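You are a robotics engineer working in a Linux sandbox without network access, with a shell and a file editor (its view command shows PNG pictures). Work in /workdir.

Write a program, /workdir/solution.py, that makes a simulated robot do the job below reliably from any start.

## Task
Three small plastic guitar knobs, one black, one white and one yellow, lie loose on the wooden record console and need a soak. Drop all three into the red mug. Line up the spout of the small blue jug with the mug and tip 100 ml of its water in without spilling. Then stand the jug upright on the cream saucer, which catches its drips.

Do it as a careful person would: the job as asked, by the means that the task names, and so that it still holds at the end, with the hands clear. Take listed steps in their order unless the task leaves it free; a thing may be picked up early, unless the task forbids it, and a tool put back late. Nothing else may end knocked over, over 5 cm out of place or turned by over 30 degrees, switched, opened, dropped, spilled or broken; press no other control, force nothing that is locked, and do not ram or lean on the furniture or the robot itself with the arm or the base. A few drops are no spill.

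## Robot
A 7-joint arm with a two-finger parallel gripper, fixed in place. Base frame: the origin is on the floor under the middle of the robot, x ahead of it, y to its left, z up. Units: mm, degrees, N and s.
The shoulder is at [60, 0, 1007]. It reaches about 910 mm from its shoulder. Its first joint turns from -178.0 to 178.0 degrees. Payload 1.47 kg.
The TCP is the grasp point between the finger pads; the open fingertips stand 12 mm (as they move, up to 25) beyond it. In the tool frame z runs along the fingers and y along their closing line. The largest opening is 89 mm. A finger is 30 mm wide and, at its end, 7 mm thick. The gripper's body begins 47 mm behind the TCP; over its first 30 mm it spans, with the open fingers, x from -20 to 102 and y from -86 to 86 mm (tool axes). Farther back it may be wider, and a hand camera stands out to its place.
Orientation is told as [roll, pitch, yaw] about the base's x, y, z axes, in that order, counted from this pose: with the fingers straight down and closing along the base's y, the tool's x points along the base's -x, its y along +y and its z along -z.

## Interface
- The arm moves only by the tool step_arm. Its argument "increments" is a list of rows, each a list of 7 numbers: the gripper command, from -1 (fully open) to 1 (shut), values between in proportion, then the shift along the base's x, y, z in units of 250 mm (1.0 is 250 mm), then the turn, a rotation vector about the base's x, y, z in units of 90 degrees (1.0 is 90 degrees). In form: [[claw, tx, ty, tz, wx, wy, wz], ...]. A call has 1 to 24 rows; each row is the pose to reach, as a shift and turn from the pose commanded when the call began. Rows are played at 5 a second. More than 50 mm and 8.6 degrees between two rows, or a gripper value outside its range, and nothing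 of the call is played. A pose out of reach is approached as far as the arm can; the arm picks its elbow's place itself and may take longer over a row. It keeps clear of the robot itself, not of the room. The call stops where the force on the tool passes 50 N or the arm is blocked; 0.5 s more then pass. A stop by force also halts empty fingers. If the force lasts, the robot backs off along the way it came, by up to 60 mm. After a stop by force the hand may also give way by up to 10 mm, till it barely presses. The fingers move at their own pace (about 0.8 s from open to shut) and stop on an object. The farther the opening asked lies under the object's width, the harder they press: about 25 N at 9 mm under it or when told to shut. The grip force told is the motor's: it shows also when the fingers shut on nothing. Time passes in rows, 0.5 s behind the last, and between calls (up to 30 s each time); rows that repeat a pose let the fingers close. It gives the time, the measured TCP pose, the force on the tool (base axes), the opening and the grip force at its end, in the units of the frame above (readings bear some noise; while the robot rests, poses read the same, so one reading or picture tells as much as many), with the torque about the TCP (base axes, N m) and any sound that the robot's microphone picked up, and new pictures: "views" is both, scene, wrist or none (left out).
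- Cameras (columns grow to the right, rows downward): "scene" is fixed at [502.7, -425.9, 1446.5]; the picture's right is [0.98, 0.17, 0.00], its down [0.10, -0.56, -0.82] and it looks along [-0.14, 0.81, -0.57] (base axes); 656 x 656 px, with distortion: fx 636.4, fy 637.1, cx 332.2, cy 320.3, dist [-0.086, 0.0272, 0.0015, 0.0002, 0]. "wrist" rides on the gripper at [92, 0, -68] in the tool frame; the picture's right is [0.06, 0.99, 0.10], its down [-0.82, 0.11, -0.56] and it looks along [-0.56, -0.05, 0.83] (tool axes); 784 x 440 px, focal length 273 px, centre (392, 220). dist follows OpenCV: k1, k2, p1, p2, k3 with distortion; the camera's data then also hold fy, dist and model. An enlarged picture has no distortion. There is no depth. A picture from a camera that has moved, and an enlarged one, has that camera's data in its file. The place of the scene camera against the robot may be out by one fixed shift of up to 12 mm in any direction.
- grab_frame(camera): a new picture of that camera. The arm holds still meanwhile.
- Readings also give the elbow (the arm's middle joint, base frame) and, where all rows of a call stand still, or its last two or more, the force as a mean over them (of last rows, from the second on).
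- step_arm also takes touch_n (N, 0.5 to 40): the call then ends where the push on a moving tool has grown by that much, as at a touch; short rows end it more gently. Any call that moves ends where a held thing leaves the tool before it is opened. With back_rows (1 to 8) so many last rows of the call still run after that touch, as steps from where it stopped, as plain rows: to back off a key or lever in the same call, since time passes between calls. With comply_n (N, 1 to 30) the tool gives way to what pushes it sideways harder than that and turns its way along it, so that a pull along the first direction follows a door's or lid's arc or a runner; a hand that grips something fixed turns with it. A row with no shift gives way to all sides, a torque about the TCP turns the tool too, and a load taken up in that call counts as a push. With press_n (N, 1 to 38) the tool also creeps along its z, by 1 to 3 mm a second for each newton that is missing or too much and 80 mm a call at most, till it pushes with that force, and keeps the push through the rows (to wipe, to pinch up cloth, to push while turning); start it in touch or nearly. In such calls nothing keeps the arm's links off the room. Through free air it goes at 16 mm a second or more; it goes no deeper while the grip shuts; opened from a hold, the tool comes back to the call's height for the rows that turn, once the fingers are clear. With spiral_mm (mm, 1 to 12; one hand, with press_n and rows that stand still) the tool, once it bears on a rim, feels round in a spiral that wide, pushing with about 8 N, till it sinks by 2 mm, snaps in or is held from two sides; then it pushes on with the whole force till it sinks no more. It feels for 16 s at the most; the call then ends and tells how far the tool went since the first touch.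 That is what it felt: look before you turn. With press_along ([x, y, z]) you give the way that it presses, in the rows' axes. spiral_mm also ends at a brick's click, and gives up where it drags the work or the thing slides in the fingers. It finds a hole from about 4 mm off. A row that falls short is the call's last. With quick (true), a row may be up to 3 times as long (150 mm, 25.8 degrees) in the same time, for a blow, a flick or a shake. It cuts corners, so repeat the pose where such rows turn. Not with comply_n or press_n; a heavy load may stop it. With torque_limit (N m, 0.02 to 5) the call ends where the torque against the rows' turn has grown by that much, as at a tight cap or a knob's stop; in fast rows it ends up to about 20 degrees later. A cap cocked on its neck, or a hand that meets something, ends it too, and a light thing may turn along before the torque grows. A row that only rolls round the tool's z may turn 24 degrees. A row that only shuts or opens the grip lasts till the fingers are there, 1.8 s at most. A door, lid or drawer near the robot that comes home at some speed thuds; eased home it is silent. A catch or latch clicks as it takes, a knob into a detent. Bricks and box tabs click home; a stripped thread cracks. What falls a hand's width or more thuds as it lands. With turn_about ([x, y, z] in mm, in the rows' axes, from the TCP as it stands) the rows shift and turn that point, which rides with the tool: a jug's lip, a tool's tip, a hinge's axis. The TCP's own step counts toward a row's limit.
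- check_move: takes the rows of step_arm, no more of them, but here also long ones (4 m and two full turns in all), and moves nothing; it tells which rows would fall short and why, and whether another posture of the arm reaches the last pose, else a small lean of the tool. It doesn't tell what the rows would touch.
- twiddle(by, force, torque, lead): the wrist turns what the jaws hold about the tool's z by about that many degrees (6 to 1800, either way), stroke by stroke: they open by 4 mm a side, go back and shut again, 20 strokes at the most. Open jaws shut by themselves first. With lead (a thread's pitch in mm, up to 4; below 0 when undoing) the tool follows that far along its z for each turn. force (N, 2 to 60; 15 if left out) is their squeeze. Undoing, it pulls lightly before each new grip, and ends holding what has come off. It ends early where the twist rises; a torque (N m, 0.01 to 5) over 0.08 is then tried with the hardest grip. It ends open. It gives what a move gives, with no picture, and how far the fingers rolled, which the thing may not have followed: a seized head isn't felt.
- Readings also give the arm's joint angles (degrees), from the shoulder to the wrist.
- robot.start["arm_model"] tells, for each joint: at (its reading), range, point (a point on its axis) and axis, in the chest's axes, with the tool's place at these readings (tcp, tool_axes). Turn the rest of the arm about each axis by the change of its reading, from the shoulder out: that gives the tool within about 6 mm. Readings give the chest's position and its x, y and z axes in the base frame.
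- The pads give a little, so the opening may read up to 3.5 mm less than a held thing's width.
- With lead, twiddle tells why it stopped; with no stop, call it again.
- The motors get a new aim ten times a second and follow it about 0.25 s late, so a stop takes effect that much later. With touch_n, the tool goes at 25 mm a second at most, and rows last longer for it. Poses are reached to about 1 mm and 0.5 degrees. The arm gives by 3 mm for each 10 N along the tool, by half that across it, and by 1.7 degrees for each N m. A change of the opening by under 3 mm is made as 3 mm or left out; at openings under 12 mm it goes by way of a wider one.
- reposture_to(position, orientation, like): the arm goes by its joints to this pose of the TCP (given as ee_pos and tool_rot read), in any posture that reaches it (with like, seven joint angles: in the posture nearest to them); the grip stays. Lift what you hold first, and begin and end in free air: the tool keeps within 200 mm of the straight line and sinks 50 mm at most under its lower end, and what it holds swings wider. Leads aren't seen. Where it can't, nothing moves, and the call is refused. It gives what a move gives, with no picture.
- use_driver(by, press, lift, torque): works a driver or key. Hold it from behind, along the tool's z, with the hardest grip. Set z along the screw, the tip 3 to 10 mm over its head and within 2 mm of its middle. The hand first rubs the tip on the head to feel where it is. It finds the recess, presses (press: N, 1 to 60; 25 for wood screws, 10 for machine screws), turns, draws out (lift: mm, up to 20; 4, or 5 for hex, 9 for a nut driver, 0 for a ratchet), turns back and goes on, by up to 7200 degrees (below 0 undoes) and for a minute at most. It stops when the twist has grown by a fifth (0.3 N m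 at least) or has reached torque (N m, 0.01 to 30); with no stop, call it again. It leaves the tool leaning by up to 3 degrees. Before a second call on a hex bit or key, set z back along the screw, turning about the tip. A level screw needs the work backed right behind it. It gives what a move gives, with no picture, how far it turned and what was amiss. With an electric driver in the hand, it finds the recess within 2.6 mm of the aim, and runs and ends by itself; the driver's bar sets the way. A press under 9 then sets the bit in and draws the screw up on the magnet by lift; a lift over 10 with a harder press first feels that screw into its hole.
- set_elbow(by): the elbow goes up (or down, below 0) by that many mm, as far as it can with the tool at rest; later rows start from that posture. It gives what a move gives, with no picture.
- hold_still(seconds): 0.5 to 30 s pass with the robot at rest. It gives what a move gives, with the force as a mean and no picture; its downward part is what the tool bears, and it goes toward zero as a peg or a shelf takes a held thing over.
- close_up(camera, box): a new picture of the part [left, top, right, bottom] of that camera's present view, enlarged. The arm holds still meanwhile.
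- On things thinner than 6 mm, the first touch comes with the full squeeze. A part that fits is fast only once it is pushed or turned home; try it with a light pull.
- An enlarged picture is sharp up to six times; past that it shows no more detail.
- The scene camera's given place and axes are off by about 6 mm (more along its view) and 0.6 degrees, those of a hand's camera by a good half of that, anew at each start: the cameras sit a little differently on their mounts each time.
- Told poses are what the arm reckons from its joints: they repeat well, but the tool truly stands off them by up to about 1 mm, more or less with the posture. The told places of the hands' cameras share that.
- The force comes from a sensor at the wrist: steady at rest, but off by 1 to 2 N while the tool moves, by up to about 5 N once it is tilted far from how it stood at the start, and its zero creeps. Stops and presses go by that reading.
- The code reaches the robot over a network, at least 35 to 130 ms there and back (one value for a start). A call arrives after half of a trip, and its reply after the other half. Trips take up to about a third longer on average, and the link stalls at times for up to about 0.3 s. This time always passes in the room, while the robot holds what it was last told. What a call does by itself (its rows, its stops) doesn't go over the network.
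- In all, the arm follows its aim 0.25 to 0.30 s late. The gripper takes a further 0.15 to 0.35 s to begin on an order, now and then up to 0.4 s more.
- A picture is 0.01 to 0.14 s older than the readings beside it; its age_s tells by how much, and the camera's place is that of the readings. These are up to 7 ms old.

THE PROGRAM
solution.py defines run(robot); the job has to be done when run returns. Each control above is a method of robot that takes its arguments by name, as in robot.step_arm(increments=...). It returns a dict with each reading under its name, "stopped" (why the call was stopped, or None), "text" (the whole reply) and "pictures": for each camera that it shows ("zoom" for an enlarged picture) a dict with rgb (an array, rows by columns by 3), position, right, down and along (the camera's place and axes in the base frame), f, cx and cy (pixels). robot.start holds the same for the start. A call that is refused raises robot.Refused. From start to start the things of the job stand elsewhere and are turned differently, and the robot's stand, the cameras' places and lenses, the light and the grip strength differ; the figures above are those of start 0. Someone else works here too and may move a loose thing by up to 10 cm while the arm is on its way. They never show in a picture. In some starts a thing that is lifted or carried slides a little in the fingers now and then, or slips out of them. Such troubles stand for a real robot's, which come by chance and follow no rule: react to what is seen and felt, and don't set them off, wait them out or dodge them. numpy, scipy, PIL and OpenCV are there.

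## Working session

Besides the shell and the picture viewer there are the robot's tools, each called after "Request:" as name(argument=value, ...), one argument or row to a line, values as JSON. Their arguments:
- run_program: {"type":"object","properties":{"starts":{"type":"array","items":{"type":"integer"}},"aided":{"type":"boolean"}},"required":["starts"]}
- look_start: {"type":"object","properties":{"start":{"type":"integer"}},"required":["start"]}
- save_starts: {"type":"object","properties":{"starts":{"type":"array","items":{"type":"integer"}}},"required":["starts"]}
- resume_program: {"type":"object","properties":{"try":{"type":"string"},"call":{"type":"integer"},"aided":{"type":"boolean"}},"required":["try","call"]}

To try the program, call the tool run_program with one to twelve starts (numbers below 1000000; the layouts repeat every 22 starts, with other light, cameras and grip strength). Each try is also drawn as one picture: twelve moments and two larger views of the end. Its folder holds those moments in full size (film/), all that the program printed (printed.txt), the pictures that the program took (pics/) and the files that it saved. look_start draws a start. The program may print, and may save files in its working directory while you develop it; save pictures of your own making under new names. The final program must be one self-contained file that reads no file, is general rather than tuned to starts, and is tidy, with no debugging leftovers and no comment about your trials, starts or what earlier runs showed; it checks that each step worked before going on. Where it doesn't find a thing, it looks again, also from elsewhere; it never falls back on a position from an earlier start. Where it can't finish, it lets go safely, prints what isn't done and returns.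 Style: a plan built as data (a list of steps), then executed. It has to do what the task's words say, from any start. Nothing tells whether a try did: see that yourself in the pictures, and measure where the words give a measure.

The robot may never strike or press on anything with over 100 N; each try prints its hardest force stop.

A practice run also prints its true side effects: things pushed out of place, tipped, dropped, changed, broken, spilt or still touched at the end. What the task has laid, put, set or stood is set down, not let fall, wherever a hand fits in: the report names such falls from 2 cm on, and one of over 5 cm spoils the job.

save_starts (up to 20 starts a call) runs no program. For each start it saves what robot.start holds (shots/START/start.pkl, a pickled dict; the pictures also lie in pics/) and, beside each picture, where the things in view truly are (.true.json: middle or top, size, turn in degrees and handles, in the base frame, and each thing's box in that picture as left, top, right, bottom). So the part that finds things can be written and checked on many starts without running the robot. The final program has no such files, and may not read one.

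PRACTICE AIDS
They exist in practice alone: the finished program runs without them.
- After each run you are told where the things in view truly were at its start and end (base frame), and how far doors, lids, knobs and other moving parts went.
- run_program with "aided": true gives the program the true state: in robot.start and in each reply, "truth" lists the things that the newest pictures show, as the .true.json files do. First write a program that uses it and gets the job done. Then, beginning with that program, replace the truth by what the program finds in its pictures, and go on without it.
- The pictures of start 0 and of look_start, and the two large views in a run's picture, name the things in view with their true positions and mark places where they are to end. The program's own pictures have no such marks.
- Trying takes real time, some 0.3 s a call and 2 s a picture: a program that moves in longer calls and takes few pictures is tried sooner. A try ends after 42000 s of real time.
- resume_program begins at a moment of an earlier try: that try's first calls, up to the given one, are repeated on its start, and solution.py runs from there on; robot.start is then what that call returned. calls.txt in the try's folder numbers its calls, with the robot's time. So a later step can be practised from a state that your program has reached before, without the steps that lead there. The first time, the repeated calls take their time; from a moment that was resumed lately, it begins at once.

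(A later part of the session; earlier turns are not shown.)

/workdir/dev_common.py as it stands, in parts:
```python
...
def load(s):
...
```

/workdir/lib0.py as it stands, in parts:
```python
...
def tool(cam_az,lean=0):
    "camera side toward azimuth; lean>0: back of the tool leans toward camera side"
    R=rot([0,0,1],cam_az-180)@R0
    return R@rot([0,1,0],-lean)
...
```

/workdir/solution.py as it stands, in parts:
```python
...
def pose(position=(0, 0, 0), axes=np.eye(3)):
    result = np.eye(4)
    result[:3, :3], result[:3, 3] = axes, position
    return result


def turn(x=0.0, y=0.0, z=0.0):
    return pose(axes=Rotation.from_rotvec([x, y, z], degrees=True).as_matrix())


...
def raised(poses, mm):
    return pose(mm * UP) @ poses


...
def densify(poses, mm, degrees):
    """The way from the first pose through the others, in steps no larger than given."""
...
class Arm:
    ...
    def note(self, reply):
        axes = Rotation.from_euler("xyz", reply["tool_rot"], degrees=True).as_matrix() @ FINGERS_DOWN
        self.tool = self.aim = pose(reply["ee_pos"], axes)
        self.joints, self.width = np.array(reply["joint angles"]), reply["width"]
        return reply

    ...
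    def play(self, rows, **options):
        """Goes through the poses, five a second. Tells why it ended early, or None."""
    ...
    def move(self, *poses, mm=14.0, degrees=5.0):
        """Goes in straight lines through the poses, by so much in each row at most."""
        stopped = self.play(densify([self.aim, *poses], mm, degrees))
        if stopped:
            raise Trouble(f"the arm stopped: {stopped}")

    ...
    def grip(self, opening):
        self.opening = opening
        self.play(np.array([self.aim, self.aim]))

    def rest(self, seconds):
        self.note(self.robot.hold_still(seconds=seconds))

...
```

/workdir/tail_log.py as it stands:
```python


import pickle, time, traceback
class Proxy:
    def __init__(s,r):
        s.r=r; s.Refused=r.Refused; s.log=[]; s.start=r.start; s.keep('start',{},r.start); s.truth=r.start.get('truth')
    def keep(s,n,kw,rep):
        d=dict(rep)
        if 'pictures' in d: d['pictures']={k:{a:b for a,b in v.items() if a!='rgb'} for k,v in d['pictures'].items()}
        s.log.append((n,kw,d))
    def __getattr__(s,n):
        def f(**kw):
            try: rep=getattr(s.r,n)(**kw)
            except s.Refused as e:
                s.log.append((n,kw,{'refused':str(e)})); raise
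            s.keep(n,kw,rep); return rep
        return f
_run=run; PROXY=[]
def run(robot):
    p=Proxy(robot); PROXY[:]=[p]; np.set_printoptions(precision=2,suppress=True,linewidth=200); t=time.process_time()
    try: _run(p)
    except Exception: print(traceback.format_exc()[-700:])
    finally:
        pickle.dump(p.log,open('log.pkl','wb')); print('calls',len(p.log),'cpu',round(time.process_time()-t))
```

View /workdir/v/m.jpg

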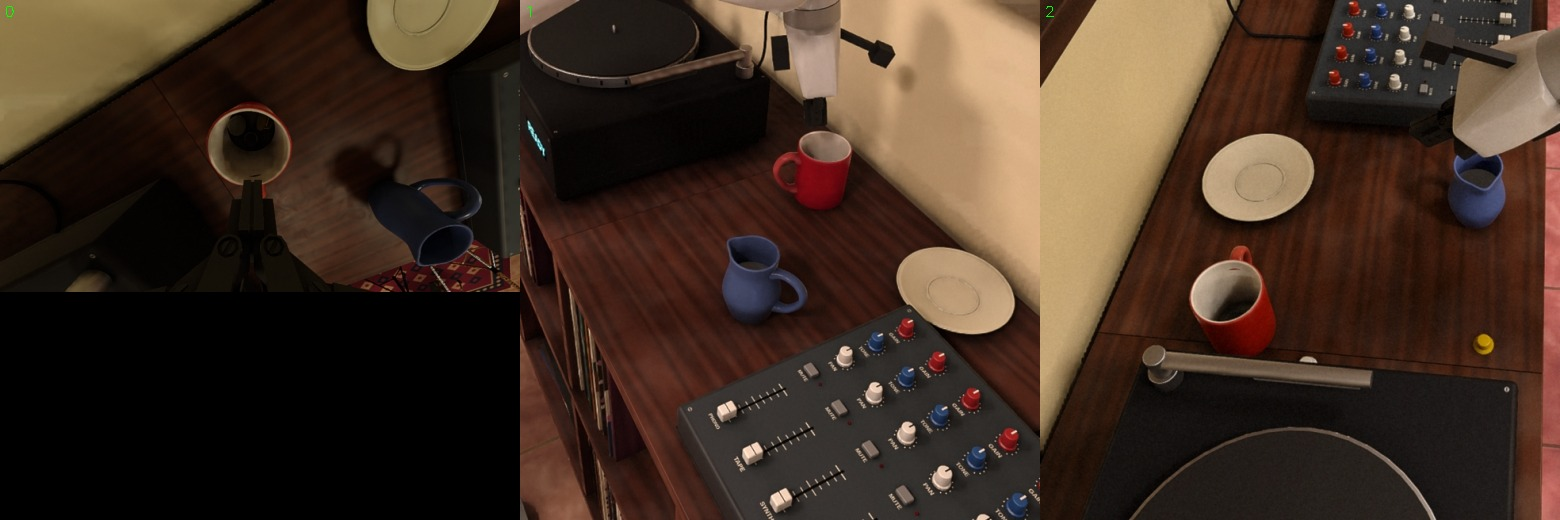

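View /workdir/runs/024_start101/film.png

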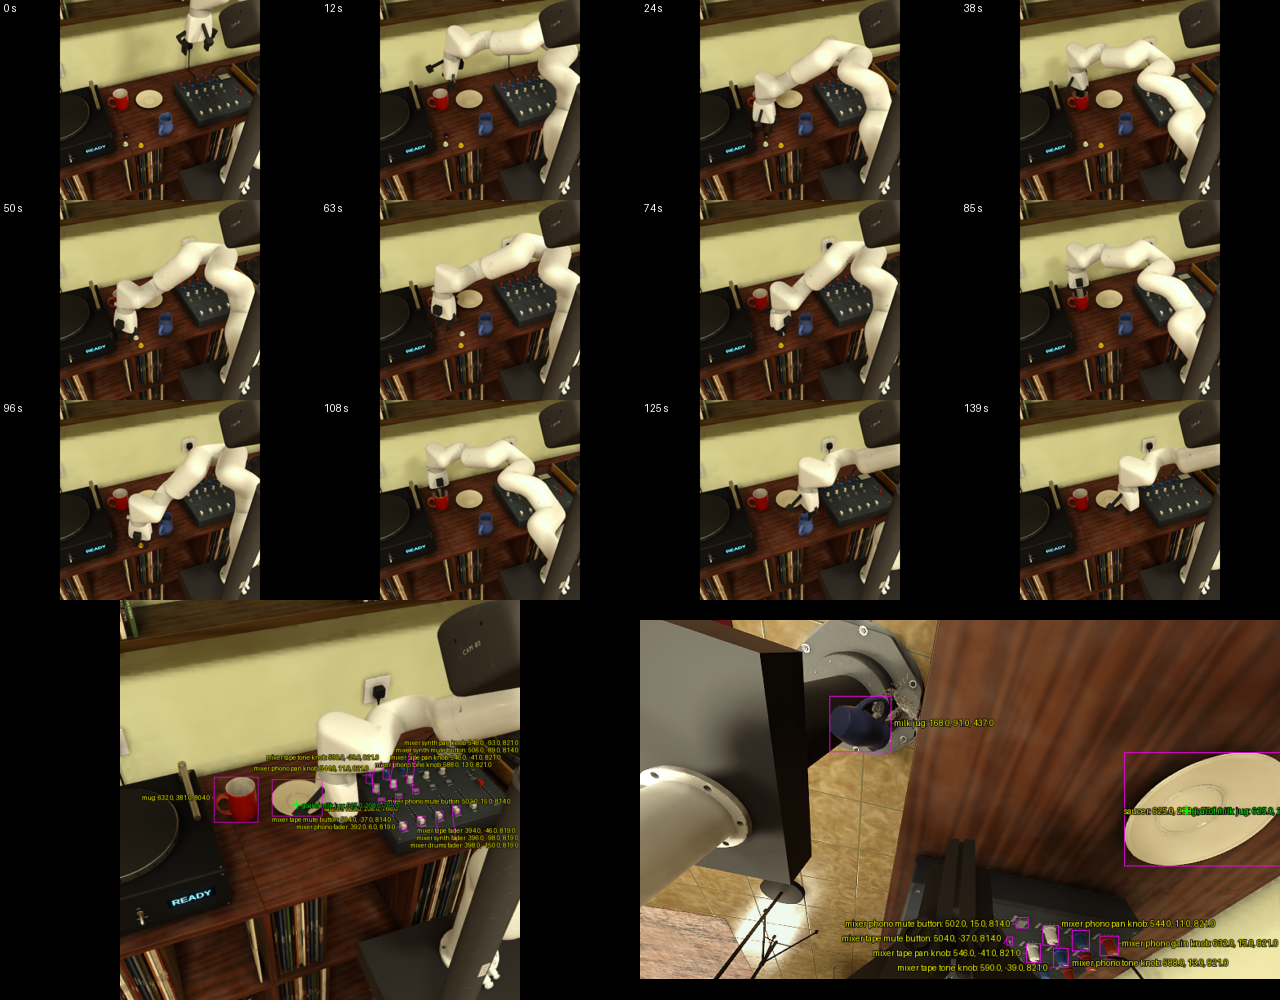

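```bash
cd /workdir && cat > exp3.py <<'E'


def run(robot):
    class A(Arm):
        def __init__(s): s.robot=robot; s.note(robot.start); s.opening=32
    arm=A(); jug=pose((387.9,197.6,756))@turn(z=-42)
    def tell(st=None):
        r=robot.grab_frame(camera='scene'); print(arm.tool[2,3],arm.width,[(t['centre'],t['yaw'],t['tilt']) for t in r['truth'] if t['name']=='milk jug'],st and st[:50])
    g=jug@GRIP
    arm.move(raised(arm.tool,30)); arm.grip(OPEN); arm.move(raised(g,70),g,mm=10); arm.grip(SHUT); tell()
    tell(arm.play(densify([arm.aim,raised(arm.aim,112)],10,5))); arm.rest(1); tell()
E
cat src/*.py exp3.py > solution.py; echo 'GRIP,OPEN,SHUT=pose((0,0,88))@hand_turn(180),88,0' >> solution.py; cat tail_log.py >> solution.py
```

```text
(no output)
```

Request:
resume_program(
  try="023_start101",
  call=80,
  aided=true,
)

```text
start 101: the program ran to its end; ended at 139 s after 9 calls; force stops 0; side effects: milk jug tipped; spilled 118 ml or g; milk jug was dropped, not set down; something was spilt; picture: runs/025_start101/film.png
truly, at the start (base frame, mm): guitar knob middle [425.0, 390.0, 763.0], turned 164.0 degrees; mug middle [632.0, 381.0, 804.0], turned 97.0 degrees; guitar knob middle [372.0, 405.0, 763.0], turned -139.0 degrees; guitar knob middle [341.0, 338.0, 763.0], turned -140.0 degrees; milk jug middle [373.0, 211.0, 806.0], turned 138.0 degrees; saucer middle [625.0, 208.0, 766.0], turned -40.0 degrees; mixer phono fader middle [392.0, 6.0, 819.0], slid to 0.0 (shut 0.0, open 70.0); disc case middle [759.0, 12.0, 1339.0], turned -88.0 degrees; mixer tape fader middle [394.0, -46.0, 819.0], slid to 0.0 (shut 0.0, open 70.0); disc case middle [758.0, -11.0, 1339.0], turned -88.0 degrees; disc case middle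 [761.0, 1.0, 1339.0], turned -88.0 degrees; mixer phono mute button middle [502.0, 15.0, 814.0], slid to -0.0 (shut 0.0, open 3.0); disc case middle [760.0, -23.0, 1339.0], turned -88.0 degrees; mixer phono pan knob middle [544.0, 11.0, 821.0], turned to 135.0 degrees (shut 0.0, open 270.0); mixer tape mute button middle [504.0, -37.0, 814.0], slid to -0.0 (shut 0.0, open 3.0); mixer synth fader middle [396.0, -98.0, 819.0], slid to 0.0 (shut 0.0, open 70.0)
truly, at the end (base frame, mm): mug middle [632.0, 381.0, 804.0], turned 97.0 degrees; milk jug middle [276.0, 219.0, 26.0], turned -50.0 degrees; saucer middle [625.0, 208.0, 766.0], turned -40.0 degrees; mixer phono fader middle [392.0, 6.0, 819.0], slid to 0.0 (shut 0.0, open 70.0); mixer phono mute button middle [502.0, 15.0, 814.0], slid to -0.0 (shut 0.0, open 3.0); mixer phono pan knob middle [544.0, 11.0, 821.0], turned to 135.0 degrees (shut 0.0, open 270.0); mixer tape fader middle [394.0, -46.0, 819.0], slid to 0.0 (shut 0.0, open 70.0); mixer tape mute button middle [504.0, -37.0, 814.0], slid to -0.0 (shut 0.0, open 3.0); mixer phono tone knob middle [588.0, 13.0, 821.0], turned to 135.0 degrees (shut 0.0, open 270.0); mixer tape pan knob middle [546.0, -41.0, 821.0], turned to 135.0 degrees (shut 0.0, open 270.0); mixer synth fader middle [396.0, -98.0, 819.0], slid to 0.0 (shut 0.0, open 70.0); mixer phono gain knob middle [632.0, 15.0, 821.0], turned to 135.0 degrees (shut 0.0, open 270.0); mixer tape tone knob middle [590.0, -39.0, 821.0], turned to 135.0 degrees (shut 0.0, open 270.0); mixer synth mute button middle [506.0, -89.0, 814.0], slid to -0.0 (shut 0.0, open 3.0); mixer synth pan knob middle [548.0, -93.0, 821.0], turned to 135.0 degrees (shut 0.0, open 270.0); record washer suction arm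 middle [589.0, 493.0, 925.0], turned to 0.0 degrees (shut 0.0, open 50.0)
truly, parts that move: mixer phono fader slides from 0 (shut) to 70 (open) mm: 0 at the start, 0 to 0 on the way, 0 at the end; mixer tape fader slides from 0 (shut) to 70 (open) mm: 0 at the start, 0 to 0 on the way, 0 at the end; mixer phono mute button slides from 0 (shut) to 3 (open) mm: -0 at the start, -0 to -0 on the way, -0 at the end; mixer phono pan knob turns from 0 (shut) to 270 (open) degrees: 135 at the start, 135 to 135 on the way, 135 at the end; mixer tape mute button slides from 0 (shut) to 3 (open) mm: -0 at the start, -0 to -0 on the way, -0 at the end; mixer synth fader slides from 0 (shut) to 70 (open) mm: 0 at the start, 0 to 0 on the way, 0 at the end; record washer felt lips slides from 0 (shut) to 4 (open) mm: -0 at the start, -0 to -0 on the way, -0 at the end; record washer suction arm turns from 0 (shut) to 50 (open) degrees: 0 at the start, 0 to 0 on the way, 0 at the end
844.2 62.9 [([373.0, 211.0, 806.0], 138.0, 0)] None
936.8 0.8 [([265.0, 259.0, 44.0], -54.0, 76)] stopped in row 10: the held thing left the tool; t
936.6 0.0 [([276.0, 219.0, 26.0], -50.0, 76)] None
calls 10 cpu 0
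```

```bash
cd /workdir && cat src/*.py exp3.py > solution.py; echo 'GRIP,OPEN,SHUT=pose((0,0,94))@hand_turn(180),88,55' >> solution.py; cat tail_log.py >> solution.py
```

```text
(no output)
```

Request:
resume_program(
  try="023_start101",
  call=80,
  aided=true,
)

```text
start 101: the program ran to its end; ended at 139 s after 9 calls; force stops 0; side effects: milk jug is still touched; picture: runs/026_start101/film.png
truly, at the start (base frame, mm): guitar knob middle [425.0, 390.0, 763.0], turned 164.0 degrees; mug middle [632.0, 381.0, 804.0], turned 97.0 degrees; guitar knob middle [372.0, 405.0, 763.0], turned -139.0 degrees; guitar knob middle [341.0, 338.0, 763.0], turned -140.0 degrees; milk jug middle [373.0, 211.0, 806.0], turned 138.0 degrees; saucer middle [625.0, 208.0, 766.0], turned -40.0 degrees; mixer phono fader middle [392.0, 6.0, 819.0], slid to 0.0 (shut 0.0, open 70.0); disc case middle [759.0, 12.0, 1339.0], turned -88.0 degrees; mixer tape fader middle [394.0, -46.0, 819.0], slid to 0.0 (shut 0.0, open 70.0); disc case middle [758.0, -11.0, 1339.0], turned -88.0 degrees; disc case middle [761.0, 1.0, 1339.0], turned -88.0 degrees; mixer phono mute button middle [502.0, 15.0, 814.0], slid to -0.0 (shut 0.0, open 3.0); disc case middle [760.0, -23.0, 1339.0], turned -88.0 degrees; mixer phono pan knob middle [544.0, 11.0, 821.0], turned to 135.0 degrees (shut 0.0, open 270.0); mixer tape mute button middle [504.0, -37.0, 814.0], slid to -0.0 (shut 0.0, open 3.0); mixer synth fader middle [396.0, -98.0, 819.0], slid to 0.0 (shut 0.0, open 70.0)
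truly, at the end (base frame, mm): mug middle [632.0, 381.0, 804.0], turned 97.0 degrees; milk jug middle [373.0, 211.0, 917.0], turned 138.0 degrees; saucer middle [625.0, 208.0, 766.0], turned -40.0 degrees; mixer phono fader middle [392.0, 6.0, 819.0], slid to 0.0 (shut 0.0, open 70.0); mixer phono mute button middle [502.0, 15.0, 814.0], slid to -0.0 (shut 0.0, open 3.0); mixer phono pan knob middle [544.0, 11.0, 821.0], turned to 135.0 degrees (shut 0.0, open 270.0); mixer tape fader middle [394.0, -46.0, 819.0], slid to 0.0 (shut 0.0, open 70.0); mixer tape mute button middle [504.0, -37.0, 814.0], slid to -0.0 (shut 0.0, open 3.0); mixer phono tone knob middle [588.0, 13.0, 821.0], turned to 135.0 degrees (shut 0.0, open 270.0); mixer tape pan knob middle [546.0, -41.0, 821.0], turned to 135.0 degrees (shut 0.0, open 270.0); mixer synth fader middle [396.0, -98.0, 819.0], slid to 0.0 (shut 0.0, open 70.0); mixer phono gain knob middle [632.0, 15.0, 821.0], turned to 135.0 degrees (shut 0.0, open 270.0); mixer tape tone knob middle [590.0, -39.0, 821.0], turned to 135.0 degrees (shut 0.0, open 270.0); mixer synth mute button middle [506.0, -89.0, 814.0], slid to -0.0 (shut 0.0, open 3.0); mixer synth pan knob middle [548.0, -93.0, 821.0], turned to 135.0 degrees (shut 0.0, open 270.0); record washer suction arm middle [589.0, 493.0, 925.0], turned to 0.0 degrees (shut 0.0, open 50.0)
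truly, parts that move: mixer phono fader slides from 0 (shut) to 70 (open) mm: 0 at the start, 0 to 0 on the way, 0 at the end; mixer tape fader slides from 0 (shut) to 70 (open) mm: 0 at the start, 0 to 0 on the way, 0 at the end; mixer phono mute button slides from 0 (shut) to 3 (open) mm: -0 at the start, -0 to -0 on the way, -0 at the end; mixer phono pan knob turns from 0 (shut) to 270 (open) degrees: 135 at the start, 135 to 135 on the way, 135 at the end; mixer tape mute button slides from 0 (shut) to 3 (open) mm: -0 at the start, -0 to -0 on the way, -0 at the end; mixer synth fader slides from 0 (shut) to 70 (open) mm: 0 at the start, 0 to 0 on the way, 0 at the end; mixer phono tone knob turns from 0 (shut) to 270 (open) degrees: 135 at the start, 135 to 135 on the way, 135 at the end; mixer tape pan knob turns from 0 (shut) to 270 (open) degrees: 135 at the start, 135 to 135 on the way, 135 at the end
850.3 61.6 [([373.0, 211.0, 806.0], 138.0, 0)] None
961.8 61.6 [([373.0, 211.0, 917.0], 138.0, 0)] None
961.4 61.6 [([373.0, 211.0, 917.0], 138.0, 0)] None
calls 10 cpu 0
```

```bash
cd /workdir && cat src/*.py exp3.py > solution.py; echo 'GRIP,OPEN,SHUT=wall_grip(4,-122),32,4.5' >> solution.py; cat tail_log.py >> solution.py
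```

```text
(no output)
```

Request:
resume_program(
  try="023_start101",
  call=80,
  aided=true,
)

```text
start 101: the program ran to its end; ended at 137 s after 9 calls; force stops 0; side effects: milk jug is still touched; picture: runs/027_start101/film.png
truly, at the start (base frame, mm): guitar knob middle [425.0, 390.0, 763.0], turned 164.0 degrees; mug middle [632.0, 381.0, 804.0], turned 97.0 degrees; guitar knob middle [372.0, 405.0, 763.0], turned -139.0 degrees; guitar knob middle [341.0, 338.0, 763.0], turned -140.0 degrees; milk jug middle [373.0, 211.0, 806.0], turned 138.0 degrees; saucer middle [625.0, 208.0, 766.0], turned -40.0 degrees; mixer phono fader middle [392.0, 6.0, 819.0], slid to 0.0 (shut 0.0, open 70.0); disc case middle [759.0, 12.0, 1339.0], turned -88.0 degrees; mixer tape fader middle [394.0, -46.0, 819.0], slid to 0.0 (shut 0.0, open 70.0); disc case middle [758.0, -11.0, 1339.0], turned -88.0 degrees; disc case middle [761.0, 1.0, 1339.0], turned -88.0 degrees; mixer phono mute button middle [502.0, 15.0, 814.0], slid to -0.0 (shut 0.0, open 3.0); disc case middle [760.0, -23.0, 1339.0], turned -88.0 degrees; mixer phono pan knob middle [544.0, 11.0, 821.0], turned to 135.0 degrees (shut 0.0, open 270.0); mixer tape mute button middle [504.0, -37.0, 814.0], slid to -0.0 (shut 0.0, open 3.0); mixer synth fader middle [396.0, -98.0, 819.0], slid to 0.0 (shut 0.0, open 70.0)
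truly, at the end (base frame, mm): mug middle [632.0, 381.0, 804.0], turned 97.0 degrees; milk jug middle [376.0, 211.0, 918.0], turned 132.0 degrees; saucer middle [625.0, 208.0, 766.0], turned -40.0 degrees; mixer phono fader middle [392.0, 6.0, 819.0], slid to 0.0 (shut 0.0, open 70.0); mixer phono mute button middle [502.0, 15.0, 814.0], slid to -0.0 (shut 0.0, open 3.0); mixer tape fader middle [394.0, -46.0, 819.0], slid to 0.0 (shut 0.0, open 70.0); mixer phono pan knob middle [544.0, 11.0, 821.0], turned to 135.0 degrees (shut 0.0, open 270.0); mixer tape mute button middle [504.0, -37.0, 814.0], slid to -0.0 (shut 0.0, open 3.0); mixer phono tone knob middle [588.0, 13.0, 821.0], turned to 135.0 degrees (shut 0.0, open 270.0); mixer synth fader middle [396.0, -98.0, 819.0], slid to 0.0 (shut 0.0, open 70.0); mixer tape pan knob middle [546.0, -41.0, 821.0], turned to 135.0 degrees (shut 0.0, open 270.0); mixer synth mute button middle [506.0, -89.0, 814.0], slid to -0.0 (shut 0.0, open 3.0); mixer tape tone knob middle [590.0, -39.0, 821.0], turned to 135.0 degrees (shut 0.0, open 270.0); mixer synth pan knob middle [548.0, -93.0, 821.0], turned to 135.0 degrees (shut 0.0, open 270.0); mixer drums fader middle [398.0, -150.0, 819.0], slid to 0.0 (shut 0.0, open 70.0); record washer suction arm middle [589.0, 493.0, 925.0], turned to 0.0 degrees (shut 0.0, open 50.0)
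truly, parts that move: mixer phono fader slides from 0 (shut) to 70 (open) mm: 0 at the start, 0 to 0 on the way, 0 at the end; mixer tape fader slides from 0 (shut) to 70 (open) mm: 0 at the start, 0 to 0 on the way, 0 at the end; mixer phono mute button slides from 0 (shut) to 3 (open) mm: -0 at the start, -0 to -0 on the way, -0 at the end; mixer phono pan knob turns from 0 (shut) to 270 (open) degrees: 135 at the start, 135 to 135 on the way, 135 at the end; mixer tape mute button slides from 0 (shut) to 3 (open) mm: -0 at the start, -0 to -0 on the way, -0 at the end; mixer synth fader slides from 0 (shut) to 70 (open) mm: 0 at the start, 0 to 0 on the way, 0 at the end; mixer phono tone knob turns from 0 (shut) to 270 (open) degrees: 135 at the start, 135 to 135 on the way, 135 at the end; mixer tape pan knob turns from 0 (shut) to 270 (open) degrees: 135 at the start, 135 to 135 on the way, 135 at the end
853.1 9.7 [([377.0, 210.0, 806.0], 132.0, 1)] None
964.8 9.7 [([376.0, 211.0, 918.0], 132.0, 1)] None
964.6 9.7 [([376.0, 211.0, 918.0], 132.0, 1)] None
calls 10 cpu 0
```

```bash
cd /workdir && cat src/*.py exp3.py > solution.py; echo 'GRIP,OPEN,SHUT=wall_grip(4,-122),32,0' >> solution.py; cat tail_log.py >> solution.py; python - <<'E'
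import pickle
for r in ('025','026','027'):
    L=pickle.load(open(f'/workdir/runs/{r}_start101/log.pkl','rb'))
    print([(x[2]['time_s'],x[2]['width'],x[2]['gripper_force']) for x in L if 'width' in x[2]][-3:])
E
```

```text
[(134.2, 62.9, 27.6), (137.4, 0.8, 1.5), (139.1, 0.0, 22.8)]
[(134.2, 61.6, 22.1), (137.3, 61.6, 21.5), (139.1, 61.6, 21.8)]
[(132.2, 9.7, 18.0), (135.4, 9.7, 17.7), (137.1, 9.7, 18.3)]
```

Request:
resume_program(
  try="023_start101",
  call=80,
  aided=true,
)

```text
start 101: the program ran to its end; ended at 136 s after 9 calls; force stops 0; side effects: none; picture: runs/028_start101/film.png
truly, at the start (base frame, mm): guitar knob middle [425.0, 390.0, 763.0], turned 164.0 degrees; mug middle [632.0, 381.0, 804.0], turned 97.0 degrees; guitar knob middle [372.0, 405.0, 763.0], turned -139.0 degrees; guitar knob middle [341.0, 338.0, 763.0], turned -140.0 degrees; milk jug middle [373.0, 211.0, 806.0], turned 138.0 degrees; saucer middle [625.0, 208.0, 766.0], turned -40.0 degrees; mixer phono fader middle [392.0, 6.0, 819.0], slid to 0.0 (shut 0.0, open 70.0); disc case middle [759.0, 12.0, 1339.0], turned -88.0 degrees; mixer tape fader middle [394.0, -46.0, 819.0], slid to 0.0 (shut 0.0, open 70.0); disc case middle [758.0, -11.0, 1339.0], turned -88.0 degrees; disc case middle [761.0, 1.0, 1339.0], turned -88.0 degrees; mixer phono mute button middle [502.0, 15.0, 814.0], slid to -0.0 (shut 0.0, open 3.0); disc case middle [760.0, -23.0, 1339.0], turned -88.0 degrees; mixer phono pan knob middle [544.0, 11.0, 821.0], turned to 135.0 degrees (shut 0.0, open 270.0); mixer tape mute button middle [504.0, -37.0, 814.0], slid to -0.0 (shut 0.0, open 3.0); mixer synth fader middle [396.0, -98.0, 819.0], slid to 0.0 (shut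 0.0, open 70.0)
truly, at the end (base frame, mm): mug middle [632.0, 381.0, 804.0], turned 97.0 degrees; milk jug middle [370.0, 206.0, 806.0], turned 131.0 degrees; saucer middle [625.0, 208.0, 766.0], turned -40.0 degrees; mixer phono fader middle [392.0, 6.0, 819.0], slid to 0.0 (shut 0.0, open 70.0); mixer phono mute button middle [502.0, 15.0, 814.0], slid to -0.0 (shut 0.0, open 3.0); mixer tape fader middle [394.0, -46.0, 819.0], slid to 0.0 (shut 0.0, open 70.0); mixer phono pan knob middle [544.0, 11.0, 821.0], turned to 135.0 degrees (shut 0.0, open 270.0); mixer tape mute button middle [504.0, -37.0, 814.0], slid to -0.0 (shut 0.0, open 3.0); mixer phono tone knob middle [588.0, 13.0, 821.0], turned to 135.0 degrees (shut 0.0, open 270.0); mixer synth fader middle [396.0, -98.0, 819.0], slid to 0.0 (shut 0.0, open 70.0); mixer tape pan knob middle [546.0, -41.0, 821.0], turned to 135.0 degrees (shut 0.0, open 270.0); mixer synth mute button middle [506.0, -89.0, 814.0], slid to -0.0 (shut 0.0, open 3.0); mixer phono gain knob middle [632.0, 15.0, 821.0], turned to 135.0 degrees (shut 0.0, open 270.0); mixer tape tone knob middle [590.0, -39.0, 821.0], turned to 135.0 degrees (shut 0.0, open 270.0); mixer synth pan knob middle [548.0, -93.0, 821.0], turned to 135.0 degrees (shut 0.0, open 270.0); mixer drums fader middle [398.0, -150.0, 819.0], slid to 0.0 (shut 0.0, open 70.0)
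truly, parts that move: mixer phono fader slides from 0 (shut) to 70 (open) mm: 0 at the start, 0 to 0 on the way, 0 at the end; mixer tape fader slides from 0 (shut) to 70 (open) mm: 0 at the start, 0 to 0 on the way, 0 at the end; mixer phono mute button slides from 0 (shut) to 3 (open) mm: -0 at the start, -0 to -0 on the way, -0 at the end; mixer phono pan knob turns from 0 (shut) to 270 (open) degrees: 135 at the start, 135 to 135 on the way, 135 at the end; mixer tape mute button slides from 0 (shut) to 3 (open) mm: -0 at the start, -0 to -0 on the way, -0 at the end; mixer synth fader slides from 0 (shut) to 70 (open) mm: 0 at the start, 0 to 0 on the way, 0 at the end; mixer phono tone knob turns from 0 (shut) to 270 (open) degrees: 135 at the start, 135 to 135 on the way, 135 at the end; mixer tape pan knob turns from 0 (shut) to 270 (open) degrees: 135 at the start, 135 to 135 on the way, 135 at the end
853.0 9.7 [([377.0, 210.0, 806.0], 132.0, 1)] None
904.4 0.0 [([370.0, 206.0, 806.0], 132.0, 1)] stopped in row 6: the held thing left the tool; th
904.2 0.0 [([370.0, 206.0, 806.0], 131.0, 0)] None
calls 10 cpu 0
```

```bash
cd /workdir && sed 's/raised(arm.aim,112)\],10,5))); arm.rest(1)/raised(arm.aim,64)],10,5))); arm.grip(88); arm.rest(1)/' exp3.py > exp4.py; cat src/*.py exp4.py > solution.py; echo 'GRIP,OPEN,SHUT=pose((0,0,94))@hand_turn(180),88,55' >> solution.py; cat tail_log.py >> solution.py
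```

```text
(no output)
```

Request:
resume_program(
  try="023_start101",
  call=80,
  aided=true,
)

```text
start 101: the program ran to its end; ended at 140 s after 10 calls; force stops 0; side effects: milk jug tipped; spilled 89 ml or g; milk jug was dropped, not set down; something was spilt; picture: runs/029_start101/film.png
truly, at the start (base frame, mm): guitar knob middle [425.0, 390.0, 763.0], turned 164.0 degrees; mug middle [632.0, 381.0, 804.0], turned 97.0 degrees; guitar knob middle [372.0, 405.0, 763.0], turned -139.0 degrees; guitar knob middle [341.0, 338.0, 763.0], turned -140.0 degrees; milk jug middle [373.0, 211.0, 806.0], turned 138.0 degrees; saucer middle [625.0, 208.0, 766.0], turned -40.0 degrees; mixer phono fader middle [392.0, 6.0, 819.0], slid to 0.0 (shut 0.0, open 70.0); disc case middle [759.0, 12.0, 1339.0], turned -88.0 degrees; mixer tape fader middle [394.0, -46.0, 819.0], slid to 0.0 (shut 0.0, open 70.0); disc case middle [758.0, -11.0, 1339.0], turned -88.0 degrees; disc case middle [761.0, 1.0, 1339.0], turned -88.0 degrees; mixer phono mute button middle [502.0, 15.0, 814.0], slid to -0.0 (shut 0.0, open 3.0); disc case middle [760.0, -23.0, 1339.0], turned -88.0 degrees; mixer phono pan knob middle [544.0, 11.0, 821.0], turned to 135.0 degrees (shut 0.0, open 270.0); mixer tape mute button middle [504.0, -37.0, 814.0], slid to -0.0 (shut 0.0, open 3.0); mixer synth fader middle [396.0, -98.0, 819.0], slid to 0.0 (shut 0.0, open 70.0)
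truly, at the end (base frame, mm): mug middle [632.0, 381.0, 804.0], turned 97.0 degrees; milk jug middle [462.0, 286.0, 786.0], turned 95.0 degrees; saucer middle [625.0, 208.0, 766.0], turned -40.0 degrees; mixer phono fader middle [392.0, 6.0, 819.0], slid to 0.0 (shut 0.0, open 70.0); mixer phono mute button middle [502.0, 15.0, 814.0], slid to -0.0 (shut 0.0, open 3.0); mixer phono pan knob middle [544.0, 11.0, 821.0], turned to 135.0 degrees (shut 0.0, open 270.0); mixer tape fader middle [394.0, -46.0, 819.0], slid to 0.0 (shut 0.0, open 70.0); mixer tape mute button middle [504.0, -37.0, 814.0], slid to -0.0 (shut 0.0, open 3.0); mixer phono tone knob middle [588.0, 13.0, 821.0], turned to 135.0 degrees (shut 0.0, open 270.0); mixer tape pan knob middle [546.0, -41.0, 821.0], turned to 135.0 degrees (shut 0.0, open 270.0); mixer synth fader middle [396.0, -98.0, 819.0], slid to 0.0 (shut 0.0, open 70.0); mixer phono gain knob middle [632.0, 15.0, 821.0], turned to 135.0 degrees (shut 0.0, open 270.0); mixer tape tone knob middle [590.0, -39.0, 821.0], turned to 135.0 degrees (shut 0.0, open 270.0); mixer synth mute button middle [506.0, -89.0, 814.0], slid to -0.0 (shut 0.0, open 3.0); mixer synth pan knob middle [548.0, -93.0, 821.0], turned to 135.0 degrees (shut 0.0, open 270.0); mixer tape gain knob middle [634.0, -37.0, 821.0], turned to 135.0 degrees (shut 0.0, open 270.0)
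truly, parts that move: mixer phono fader slides from 0 (shut) to 70 (open) mm: 0 at the start, 0 to 0 on the way, 0 at the end; mixer tape fader slides from 0 (shut) to 70 (open) mm: 0 at the start, 0 to 0 on the way, 0 at the end; mixer phono mute button slides from 0 (shut) to 3 (open) mm: -0 at the start, -0 to -0 on the way, -0 at the end; mixer phono pan knob turns from 0 (shut) to 270 (open) degrees: 135 at the start, 135 to 135 on the way, 135 at the end; mixer tape mute button slides from 0 (shut) to 3 (open) mm: -0 at the start, -0 to -0 on the way, -0 at the end; mixer synth fader slides from 0 (shut) to 70 (open) mm: 0 at the start, 0 to 0 on the way, 0 at the end; mixer phono tone knob turns from 0 (shut) to 270 (open) degrees: 135 at the start, 135 to 135 on the way, 135 at the end; mixer tape pan knob turns from 0 (shut) to 270 (open) degrees: 135 at the start, 135 to 135 on the way, 135 at the end
850.3 61.6 [([373.0, 211.0, 806.0], 138.0, 0)] None
914.0 61.6 [([372.0, 211.0, 870.0], 138.0, 0)] None
913.8 88.3 [([462.0, 286.0, 786.0], 95.0, 76)] None
calls 11 cpu 0
```

```bash
cd /workdir && wc -l src/*.py && cat src/00_head.py src/10_geometry.py src/20_kinematics.py src/30_room.py
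```

```text
   17 src/00_head.py
   89 src/10_geometry.py
   86 src/20_kinematics.py
  109 src/30_room.py
  185 src/40_views.py
  105 src/45_shapes.py
   29 src/48_water.py
  123 src/50_things.py
   81 src/55_scene.py
   86 src/60_arm.py
  214 src/70_planning.py
  369 src/80_job.py
 1493 total
"""Drops three guitar knobs into the mug, pours 100 ml from the jug over them and stands the jug on the saucer.

Lengths are in mm, angles in degrees and volumes in ml. A pose is a 4 x 4 matrix.
"""
import contextlib
import copy
import itertools
from collections import namedtuple

import cv2
import numpy as np
from scipy import ndimage
from scipy.interpolate import PchipInterpolator
from scipy.optimize import least_squares
from scipy.sparse.csgraph import dijkstra
from scipy.spatial import KDTree
from scipy.spatial.transform import Rotation


# ---------------------------------------------------------------- geometry

UP = np.array([0.0, 0.0, 1.0])
FINGERS_DOWN = np.diag([-1.0, 1.0, -1.0])


class Trouble(Exception):
    """A step can't be finished."""


def wrap(degrees):
    return (degrees + 180.0) % 360.0 - 180.0


def azimuth(vector):
    return np.degrees(np.arctan2(vector[..., 1], vector[..., 0]))


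def heading(degrees):
    angle = np.radians(degrees)
    return np.stack([np.cos(angle), np.sin(angle), 0.0 * angle], -1)


def length(vectors):
    return np.linalg.norm(vectors, axis=-1)


def pose(position=(0, 0, 0), axes=np.eye(3)):
    result = np.eye(4)
    result[:3, :3], result[:3, 3] = axes, position
    return result


def turn(x=0.0, y=0.0, z=0.0):
    return pose(axes=Rotation.from_rotvec([x, y, z], degrees=True).as_matrix())


def apply(poses, points):
    """Points (n, 3) or one point, given in the frame of each pose, in the outer frame."""
    points = np.asarray(points, float)
    moved = np.atleast_2d(points) @ np.swapaxes(poses[..., :3, :3], -1, -2) + poses[..., None, :3, 3]
    return moved[..., 0, :] if points.ndim == 1 else moved


def distance(first, second):
    return length(first[..., :3, 3] - second[..., :3, 3])


def raised(poses, mm):
    return pose(mm * UP) @ poses


def angle_between(first, second):
    trace = (first[..., :3, :3] * second[..., :3, :3]).sum((-1, -2))
    return np.degrees(np.arccos(np.clip((trace - 1) / 2, -1, 1)))


def tilt_of(frame):
    return np.degrees(np.arccos(np.clip(frame[2, 2], -1, 1)))


def hand_turn(camera_side, pitch=0.0, roll=0.0):
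    """Fingers down with the camera toward an azimuth; a pitch over 0 leans the hand that way."""
    return turn(z=camera_side - 180) @ pose(axes=FINGERS_DOWN) @ turn(x=roll, y=-pitch)


def blend(first, second, count):
    """Poses at even steps from just after the first to the second."""
    share = np.arange(1, count + 1)[:, None] / count
    twist = Rotation.from_matrix(second[:3, :3] @ first[:3, :3].T).as_rotvec()
    result = np.tile(np.eye(4), (count, 1, 1))
    result[:, :3, :3] = Rotation.from_rotvec(share * twist).as_matrix() @ first[:3, :3]
    result[:, :3, 3] = first[:3, 3] + share * (second[:3, 3] - first[:3, 3])
    return result


def densify(poses, mm, degrees):
    """The way from the first pose through the others, in steps no larger than given."""
    legs = []
    for first, second in zip(poses[:-1], poses[1:]):
        steps = max(distance(first, second) / mm, angle_between(first, second) / degrees)
        legs.append(blend(first, second, max(1, int(np.ceil(steps - 1e-3)))))
    return np.concatenate(legs)


def circle(radius, height, count=72):
    return radius * heading(np.arange(count) * 360.0 / count) + height * UP


# ---------------------------------------------------------------- the arm's model

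ARM_RADII = np.array([56, 56, 58, 62, 66, 100, 110])


class Kinematics:
    """Forward and inverse kinematics, for many postures at once."""

    def __init__(self, start):
        model = start["arm_model"]
        chest = pose(start["chest position"], np.transpose(start["chest axes"]))
        self.zero = np.array(model["at"])
        self.low, self.high = np.transpose(model["range"])
        self.points = apply(chest, model["point"])
        axes = np.array(model["axis"]) @ chest[:3, :3].T
        self.axes = axes / length(axes)[:, None]
        self.skews = np.array([np.cross(np.eye(3), axis) for axis in self.axes])
        tool = chest @ pose(model["tcp"], np.transpose(model["tool_axes"]))
        self.tool = pose(tool[:3, 3], Rotation.from_matrix(tool[:3, :3]).as_matrix())
        self.shoulder = self.points[0]

    def forward(self, joints):
        """The tool's poses, and a point and the axis of each joint."""
        angles = np.radians(joints - self.zero)[..., None, None]
        spins = np.eye(3) + np.sin(angles) * self.skews + (1 - np.cos(angles)) * (self.skews @ self.skews)
        links = np.diff(np.vstack([self.points, self.tool[:3, 3]]), axis=0)
        points, axes = np.empty((2,) + joints.shape + (3,))
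        spin, point = np.eye(3), self.shoulder
        for i in range(7):
            points[..., i, :], axes[..., i, :] = point, spin @ self.axes[i]
            spin = spin @ spins[..., i, :, :]
            point = point + spin @ links[i]
        tools = np.tile(np.eye(4), joints.shape[:-1] + (1, 1))
        tools[..., :3, :3], tools[..., :3, 3] = spin @ self.tool[:3, :3], point
        return tools, points, axes

    def solve(self, joints, goals, rounds):
        """Reaches each goal with the least joint motion, as the arm itself does."""
        for step in range(rounds + 1):
            tools, points, axes = self.forward(joints)
            shift = (goals[..., :3, 3] - tools[:, :3, 3]) / 400
            twist = Rotation.from_matrix(goals[..., :3, :3] @ tools[:, :3, :3].swapaxes(1, 2)).as_rotvec()
            error = np.hstack([shift, twist])
            if step == rounds:
                return joints, length(error) < 0.005
            rates = np.concatenate([np.cross(axes, tools[:, None, :3, 3] - points) / 400, axes], 2)
            damping = (1e-4 + 0.05 * length(error) ** 2)[:, None, None] * np.eye(6)
            change = rates @ np.linalg.solve(rates.swapaxes(1, 2) @ rates + damping, error[..., None])
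            joints = np.clip(joints + np.clip(np.degrees(change[..., 0]), -25, 25), self.low, self.high)

    def postures(self, goals, swivels=(0, -35, 35, -70, 70)):
        """Elbow-up postures that reach the goals, and the index of the goal of each."""
        index = np.repeat(np.arange(len(goals)), len(swivels))
        swivel = np.tile(swivels, len(goals))
        goals = goals[index]
        facing = azimuth(apply(goals, (0, 0, -200)) - self.shoulder)
        joints = np.tile([0.0, 5.0, 0.0, 110.0, 0.0, 65.0, 0.0], (len(goals), 1))
        joints[:, 0], joints[:, 2] = facing - swivel, swivel
        joints[:, 6] = np.clip(wrap(facing - azimuth(goals[:, :3, 1]) - 90), -150, 150)
        joints, reached = self.solve(joints, goals, 16)
        return joints[reached], index[reached]

    def trace(self, joints, paths):
        """The postures along each path (paths, steps, 4, 4), and which paths stay in reach."""
        joints = np.broadcast_to(joints, (len(paths), 7))
        history, fine = [], np.ones(len(paths), bool)
        for step in range(paths.shape[1]):
            joints, reached = self.solve(joints, paths[:, step], 3)
            history.append(joints)
            fine &= reached
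        return np.stack(history, 1), fine

    def slack(self, joints):
        """Degrees left to the nearest joint limit, stretched or folded elbow, or straight wrist."""
        to_limit = np.minimum(joints - self.low, self.high - joints).min(-1)
        return np.minimum.reduce([to_limit, joints[..., 3] - 36, 170 - joints[..., 3], joints[..., 5] - 4])

    def arm_balls(self, joints):
        """The middles of balls, with ARM_RADII, that cover the arm from the wrist to the elbow."""
        _, points, axes = self.forward(joints)
        elbow, wrist, forearm, across = points[..., 3, :], points[..., 5, :], axes[..., 4, :], axes[..., 5, :]
        return np.stack([wrist, wrist + 50 * across, wrist + 45 * across - 60 * forearm,
                         wrist + 15 * across - 125 * forearm, wrist - 190 * forearm,
                         (wrist - 190 * forearm + elbow) / 2, elbow], -2)


# ---------------------------------------------------------------- clearance

# The fixed furniture as boxes (low corner, high corner) in the console's frame. Its origin lies on the
# console's top under the mixer's first fader; x points to the wall and y to the record washer.
FURNITURE = np.array([
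    [(-37, -335, 0), (275, 42, 57)],          # mixer
    [(-14, -320, 0), (255, 14, 78)],          # its knobs and faders
    [(-60, -900, 0), (340, -345, 170)],       # turntable
    [(-45, 458, 0), (338, 835, 131)],         # record washer
    [(-10, 505, 0), (338, 835, 175)],         # its platter
    [(102, 464, 0), (318, 497, 187)],         # its suction arm
    [(-75, 620, 0), (338, 1400, 230)],        # its switches and bottle, and the tape recorder
    [(472, -2000, -800), (900, 2000, 2000)],  # wall
    [(280, -2000, 498), (900, 2000, 900)],    # shelf and what stands on it
], float)
FREE_TOP = np.array([(-72.0, 42.0), (472.0, 458.0)])
ROBOT_POSTS = [(60, 0, 1100, 95), (-110, 170, 2000, 30)]  # column and mast: top (base frame) and radius

FAR = 5000.0
MAX_OPENING = 88.8
MUG_RADIUS, MUG_HEIGHT = 39.0, 95.0
SAUCER_RADIUS, SAUCER_HEIGHT = 74.8, 20.0
KNOB_RADIUS, KNOB_HEIGHT = 12.5, 14.0

# Upright cylinders (x, radius, height) round each thing in its own frame. The frame's origin is the middle of
# the foot; x points to the jug's spout and to the mug's handle.
BULK = {"mug": [(0, MUG_RADIUS, MUG_HEIGHT), (48, 11, 88), (66, 12, 86)],
        "jug": [(0, 38, 100), (-46, 10, 94), (-66, 12, 90)],
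        "saucer": [(0, SAUCER_RADIUS, SAUCER_HEIGHT)],
        "knob": [(0, KNOB_RADIUS, 5), (0, 8.5, KNOB_HEIGHT)]}

# Balls (x, y, z, radius): the hand's body and the wrist in the tool frame, and the jug in its own.
HAND_BALLS = [(0, -28, -66, 24), (0, 0, -66, 24), (0, 28, -66, 24), (0, -22, -98, 32), (0, 22, -98, 32),
              (0, -14, -132, 38), (0, 14, -132, 38), (0, -8, -165, 45), (0, 0, -205, 42), (0, 0, -250, 47),
              (-47, 0, -89, 20), (-47, 0, -109, 20), (52, 0, -113, 13), (74, 0, -100, 13)]
JUG_BALLS = np.array([(0, 0, 38, 38), (0, 0, 60, 34), (0, 0, 80, 32), (30, 0, 93, 8), (18, 0, 13, 14),
                      (-18, 0, 13, 14), (0, 18, 13, 14), (0, -18, 13, 14), (-55, 0, 42, 15)], float)


def fingertip_reach(opening):
    """How far the fingertips stand beyond the TCP: they swing forward as they close."""
    return np.sqrt(55.0 ** 2 - (opening / 2 - 8.9) ** 2) - 30.0


def hand_balls(opening, mount):
    tip, inner = fingertip_reach(opening), opening / 2
    finger = [(x, inner + 3.5, tip - 4, 4.5) for x in (-11, 0, 11)]
    finger += [(x, inner + 7, tip - back, 9) for x in (-7, 7) for back in (17, 32)]
    finger += [(0, inner + 9, -20, 13), (0, inner + 23, -37, 14), (0, 44 + 0.37 * opening, -40 - 0.28 * opening, 12)]
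    camera = [(*apply(mount, (0, 0, -16)), 23)]
    return np.vstack([finger, np.multiply(finger, (1, -1, 1, 1)), HAND_BALLS, camera])


def moved_balls(frame, balls):
    return np.column_stack([apply(frame, balls[:, :3]), balls[:, 3]])


class Room:
    """Tells how far the hand and the arm stay from the furniture, the loose things and the robot's posts."""

    def __init__(self, kinematics, console, things):
        self.kinematics, self.console = kinematics, console
        self.into_console = np.linalg.inv(console)
        self.traps = [(frame[:2, 3], BULK[kind][0][1]) for kind, frame in things if kind in ("jug", "saucer")]
        self.cylinders = [(*apply(self.into_console @ frame, (x, 0, height)), radius)
                          for kind, frame in things for x, radius, height in BULK[kind]]
        self.cylinders += [(*apply(self.into_console, top), radius) for *top, radius in ROBOT_POSTS]

    def gap(self, centres, radii, top_counts=True):
        local = (centres @ self.into_console[:3, :3].T + self.into_console[:3, 3]).astype(np.float32)
        x, y, z = (np.ascontiguousarray(local[..., i]) for i in range(3))
        squares = np.where(top_counts, np.maximum(z, 0) ** 2, np.float32(1e8))
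        for low, high in FURNITURE.tolist():
            squares = np.minimum(squares, sum((v - np.clip(v, a, b)) ** 2 for v, a, b in zip((x, y, z), low, high)))
        for cx, cy, top, radius in np.array(self.cylinders).tolist():
            aside = np.maximum(np.sqrt((x - cx) ** 2 + (y - cy) ** 2) - radius, 0)
            squares = np.minimum(squares, aside ** 2 + np.maximum(z - top, 0) ** 2)
        return (np.sqrt(squares) - radii).min(-1)

    def hand_gap(self, tools, balls):
        """The fingers' small balls may come down to the console's top."""
        return self.gap(apply(tools, balls[:, :3]), balls[:, 3], balls[:, 3] > 10)

    def arm_gap(self, joints):
        return self.gap(self.kinematics.arm_balls(joints), ARM_RADII)

    def depths(self, eye, rays):
        """How far each ray goes till it meets the furniture or a thing."""
        eye, rays = apply(self.into_console, eye), rays @ self.console[:3, :3] + 1e-9
        spans = []
        for box in FURNITURE:
            first, second = (box[:, None, None] - eye) / rays
            spans.append((np.minimum(first, second).max(-1), np.maximum(first, second).min(-1)))
        flat = length(rays[..., :2]) ** 2
        for *top, radius in self.cylinders:
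            offset = top - eye
            middle = rays[..., :2] @ offset[:2] / flat
            half = np.sqrt(np.maximum(middle ** 2 - (length(offset[:2]) ** 2 - radius ** 2) / flat, 0))
            ends = np.sort([offset[2] / rays[..., 2], -eye[2] / rays[..., 2]], axis=0)
            spans.append((np.maximum(middle - half, ends[0]), np.minimum(middle + half, ends[1])))
        return np.min([np.where((0 < near) & (near < far), near, FAR) for near, far in spans], axis=0)

    def loss_risk(self, points):
        """How likely a small thing that fell from these points would end in the jug, the saucer or off the top."""
        local = apply(self.into_console, points)[..., :2]
        risk = ramp(np.minimum(local - FREE_TOP[0], FREE_TOP[1] - local).min(-1), 60, 0)
        return risk + sum(ramp(length(points[..., :2] - middle) - radius, 35, 5) for middle, radius in self.traps)
```

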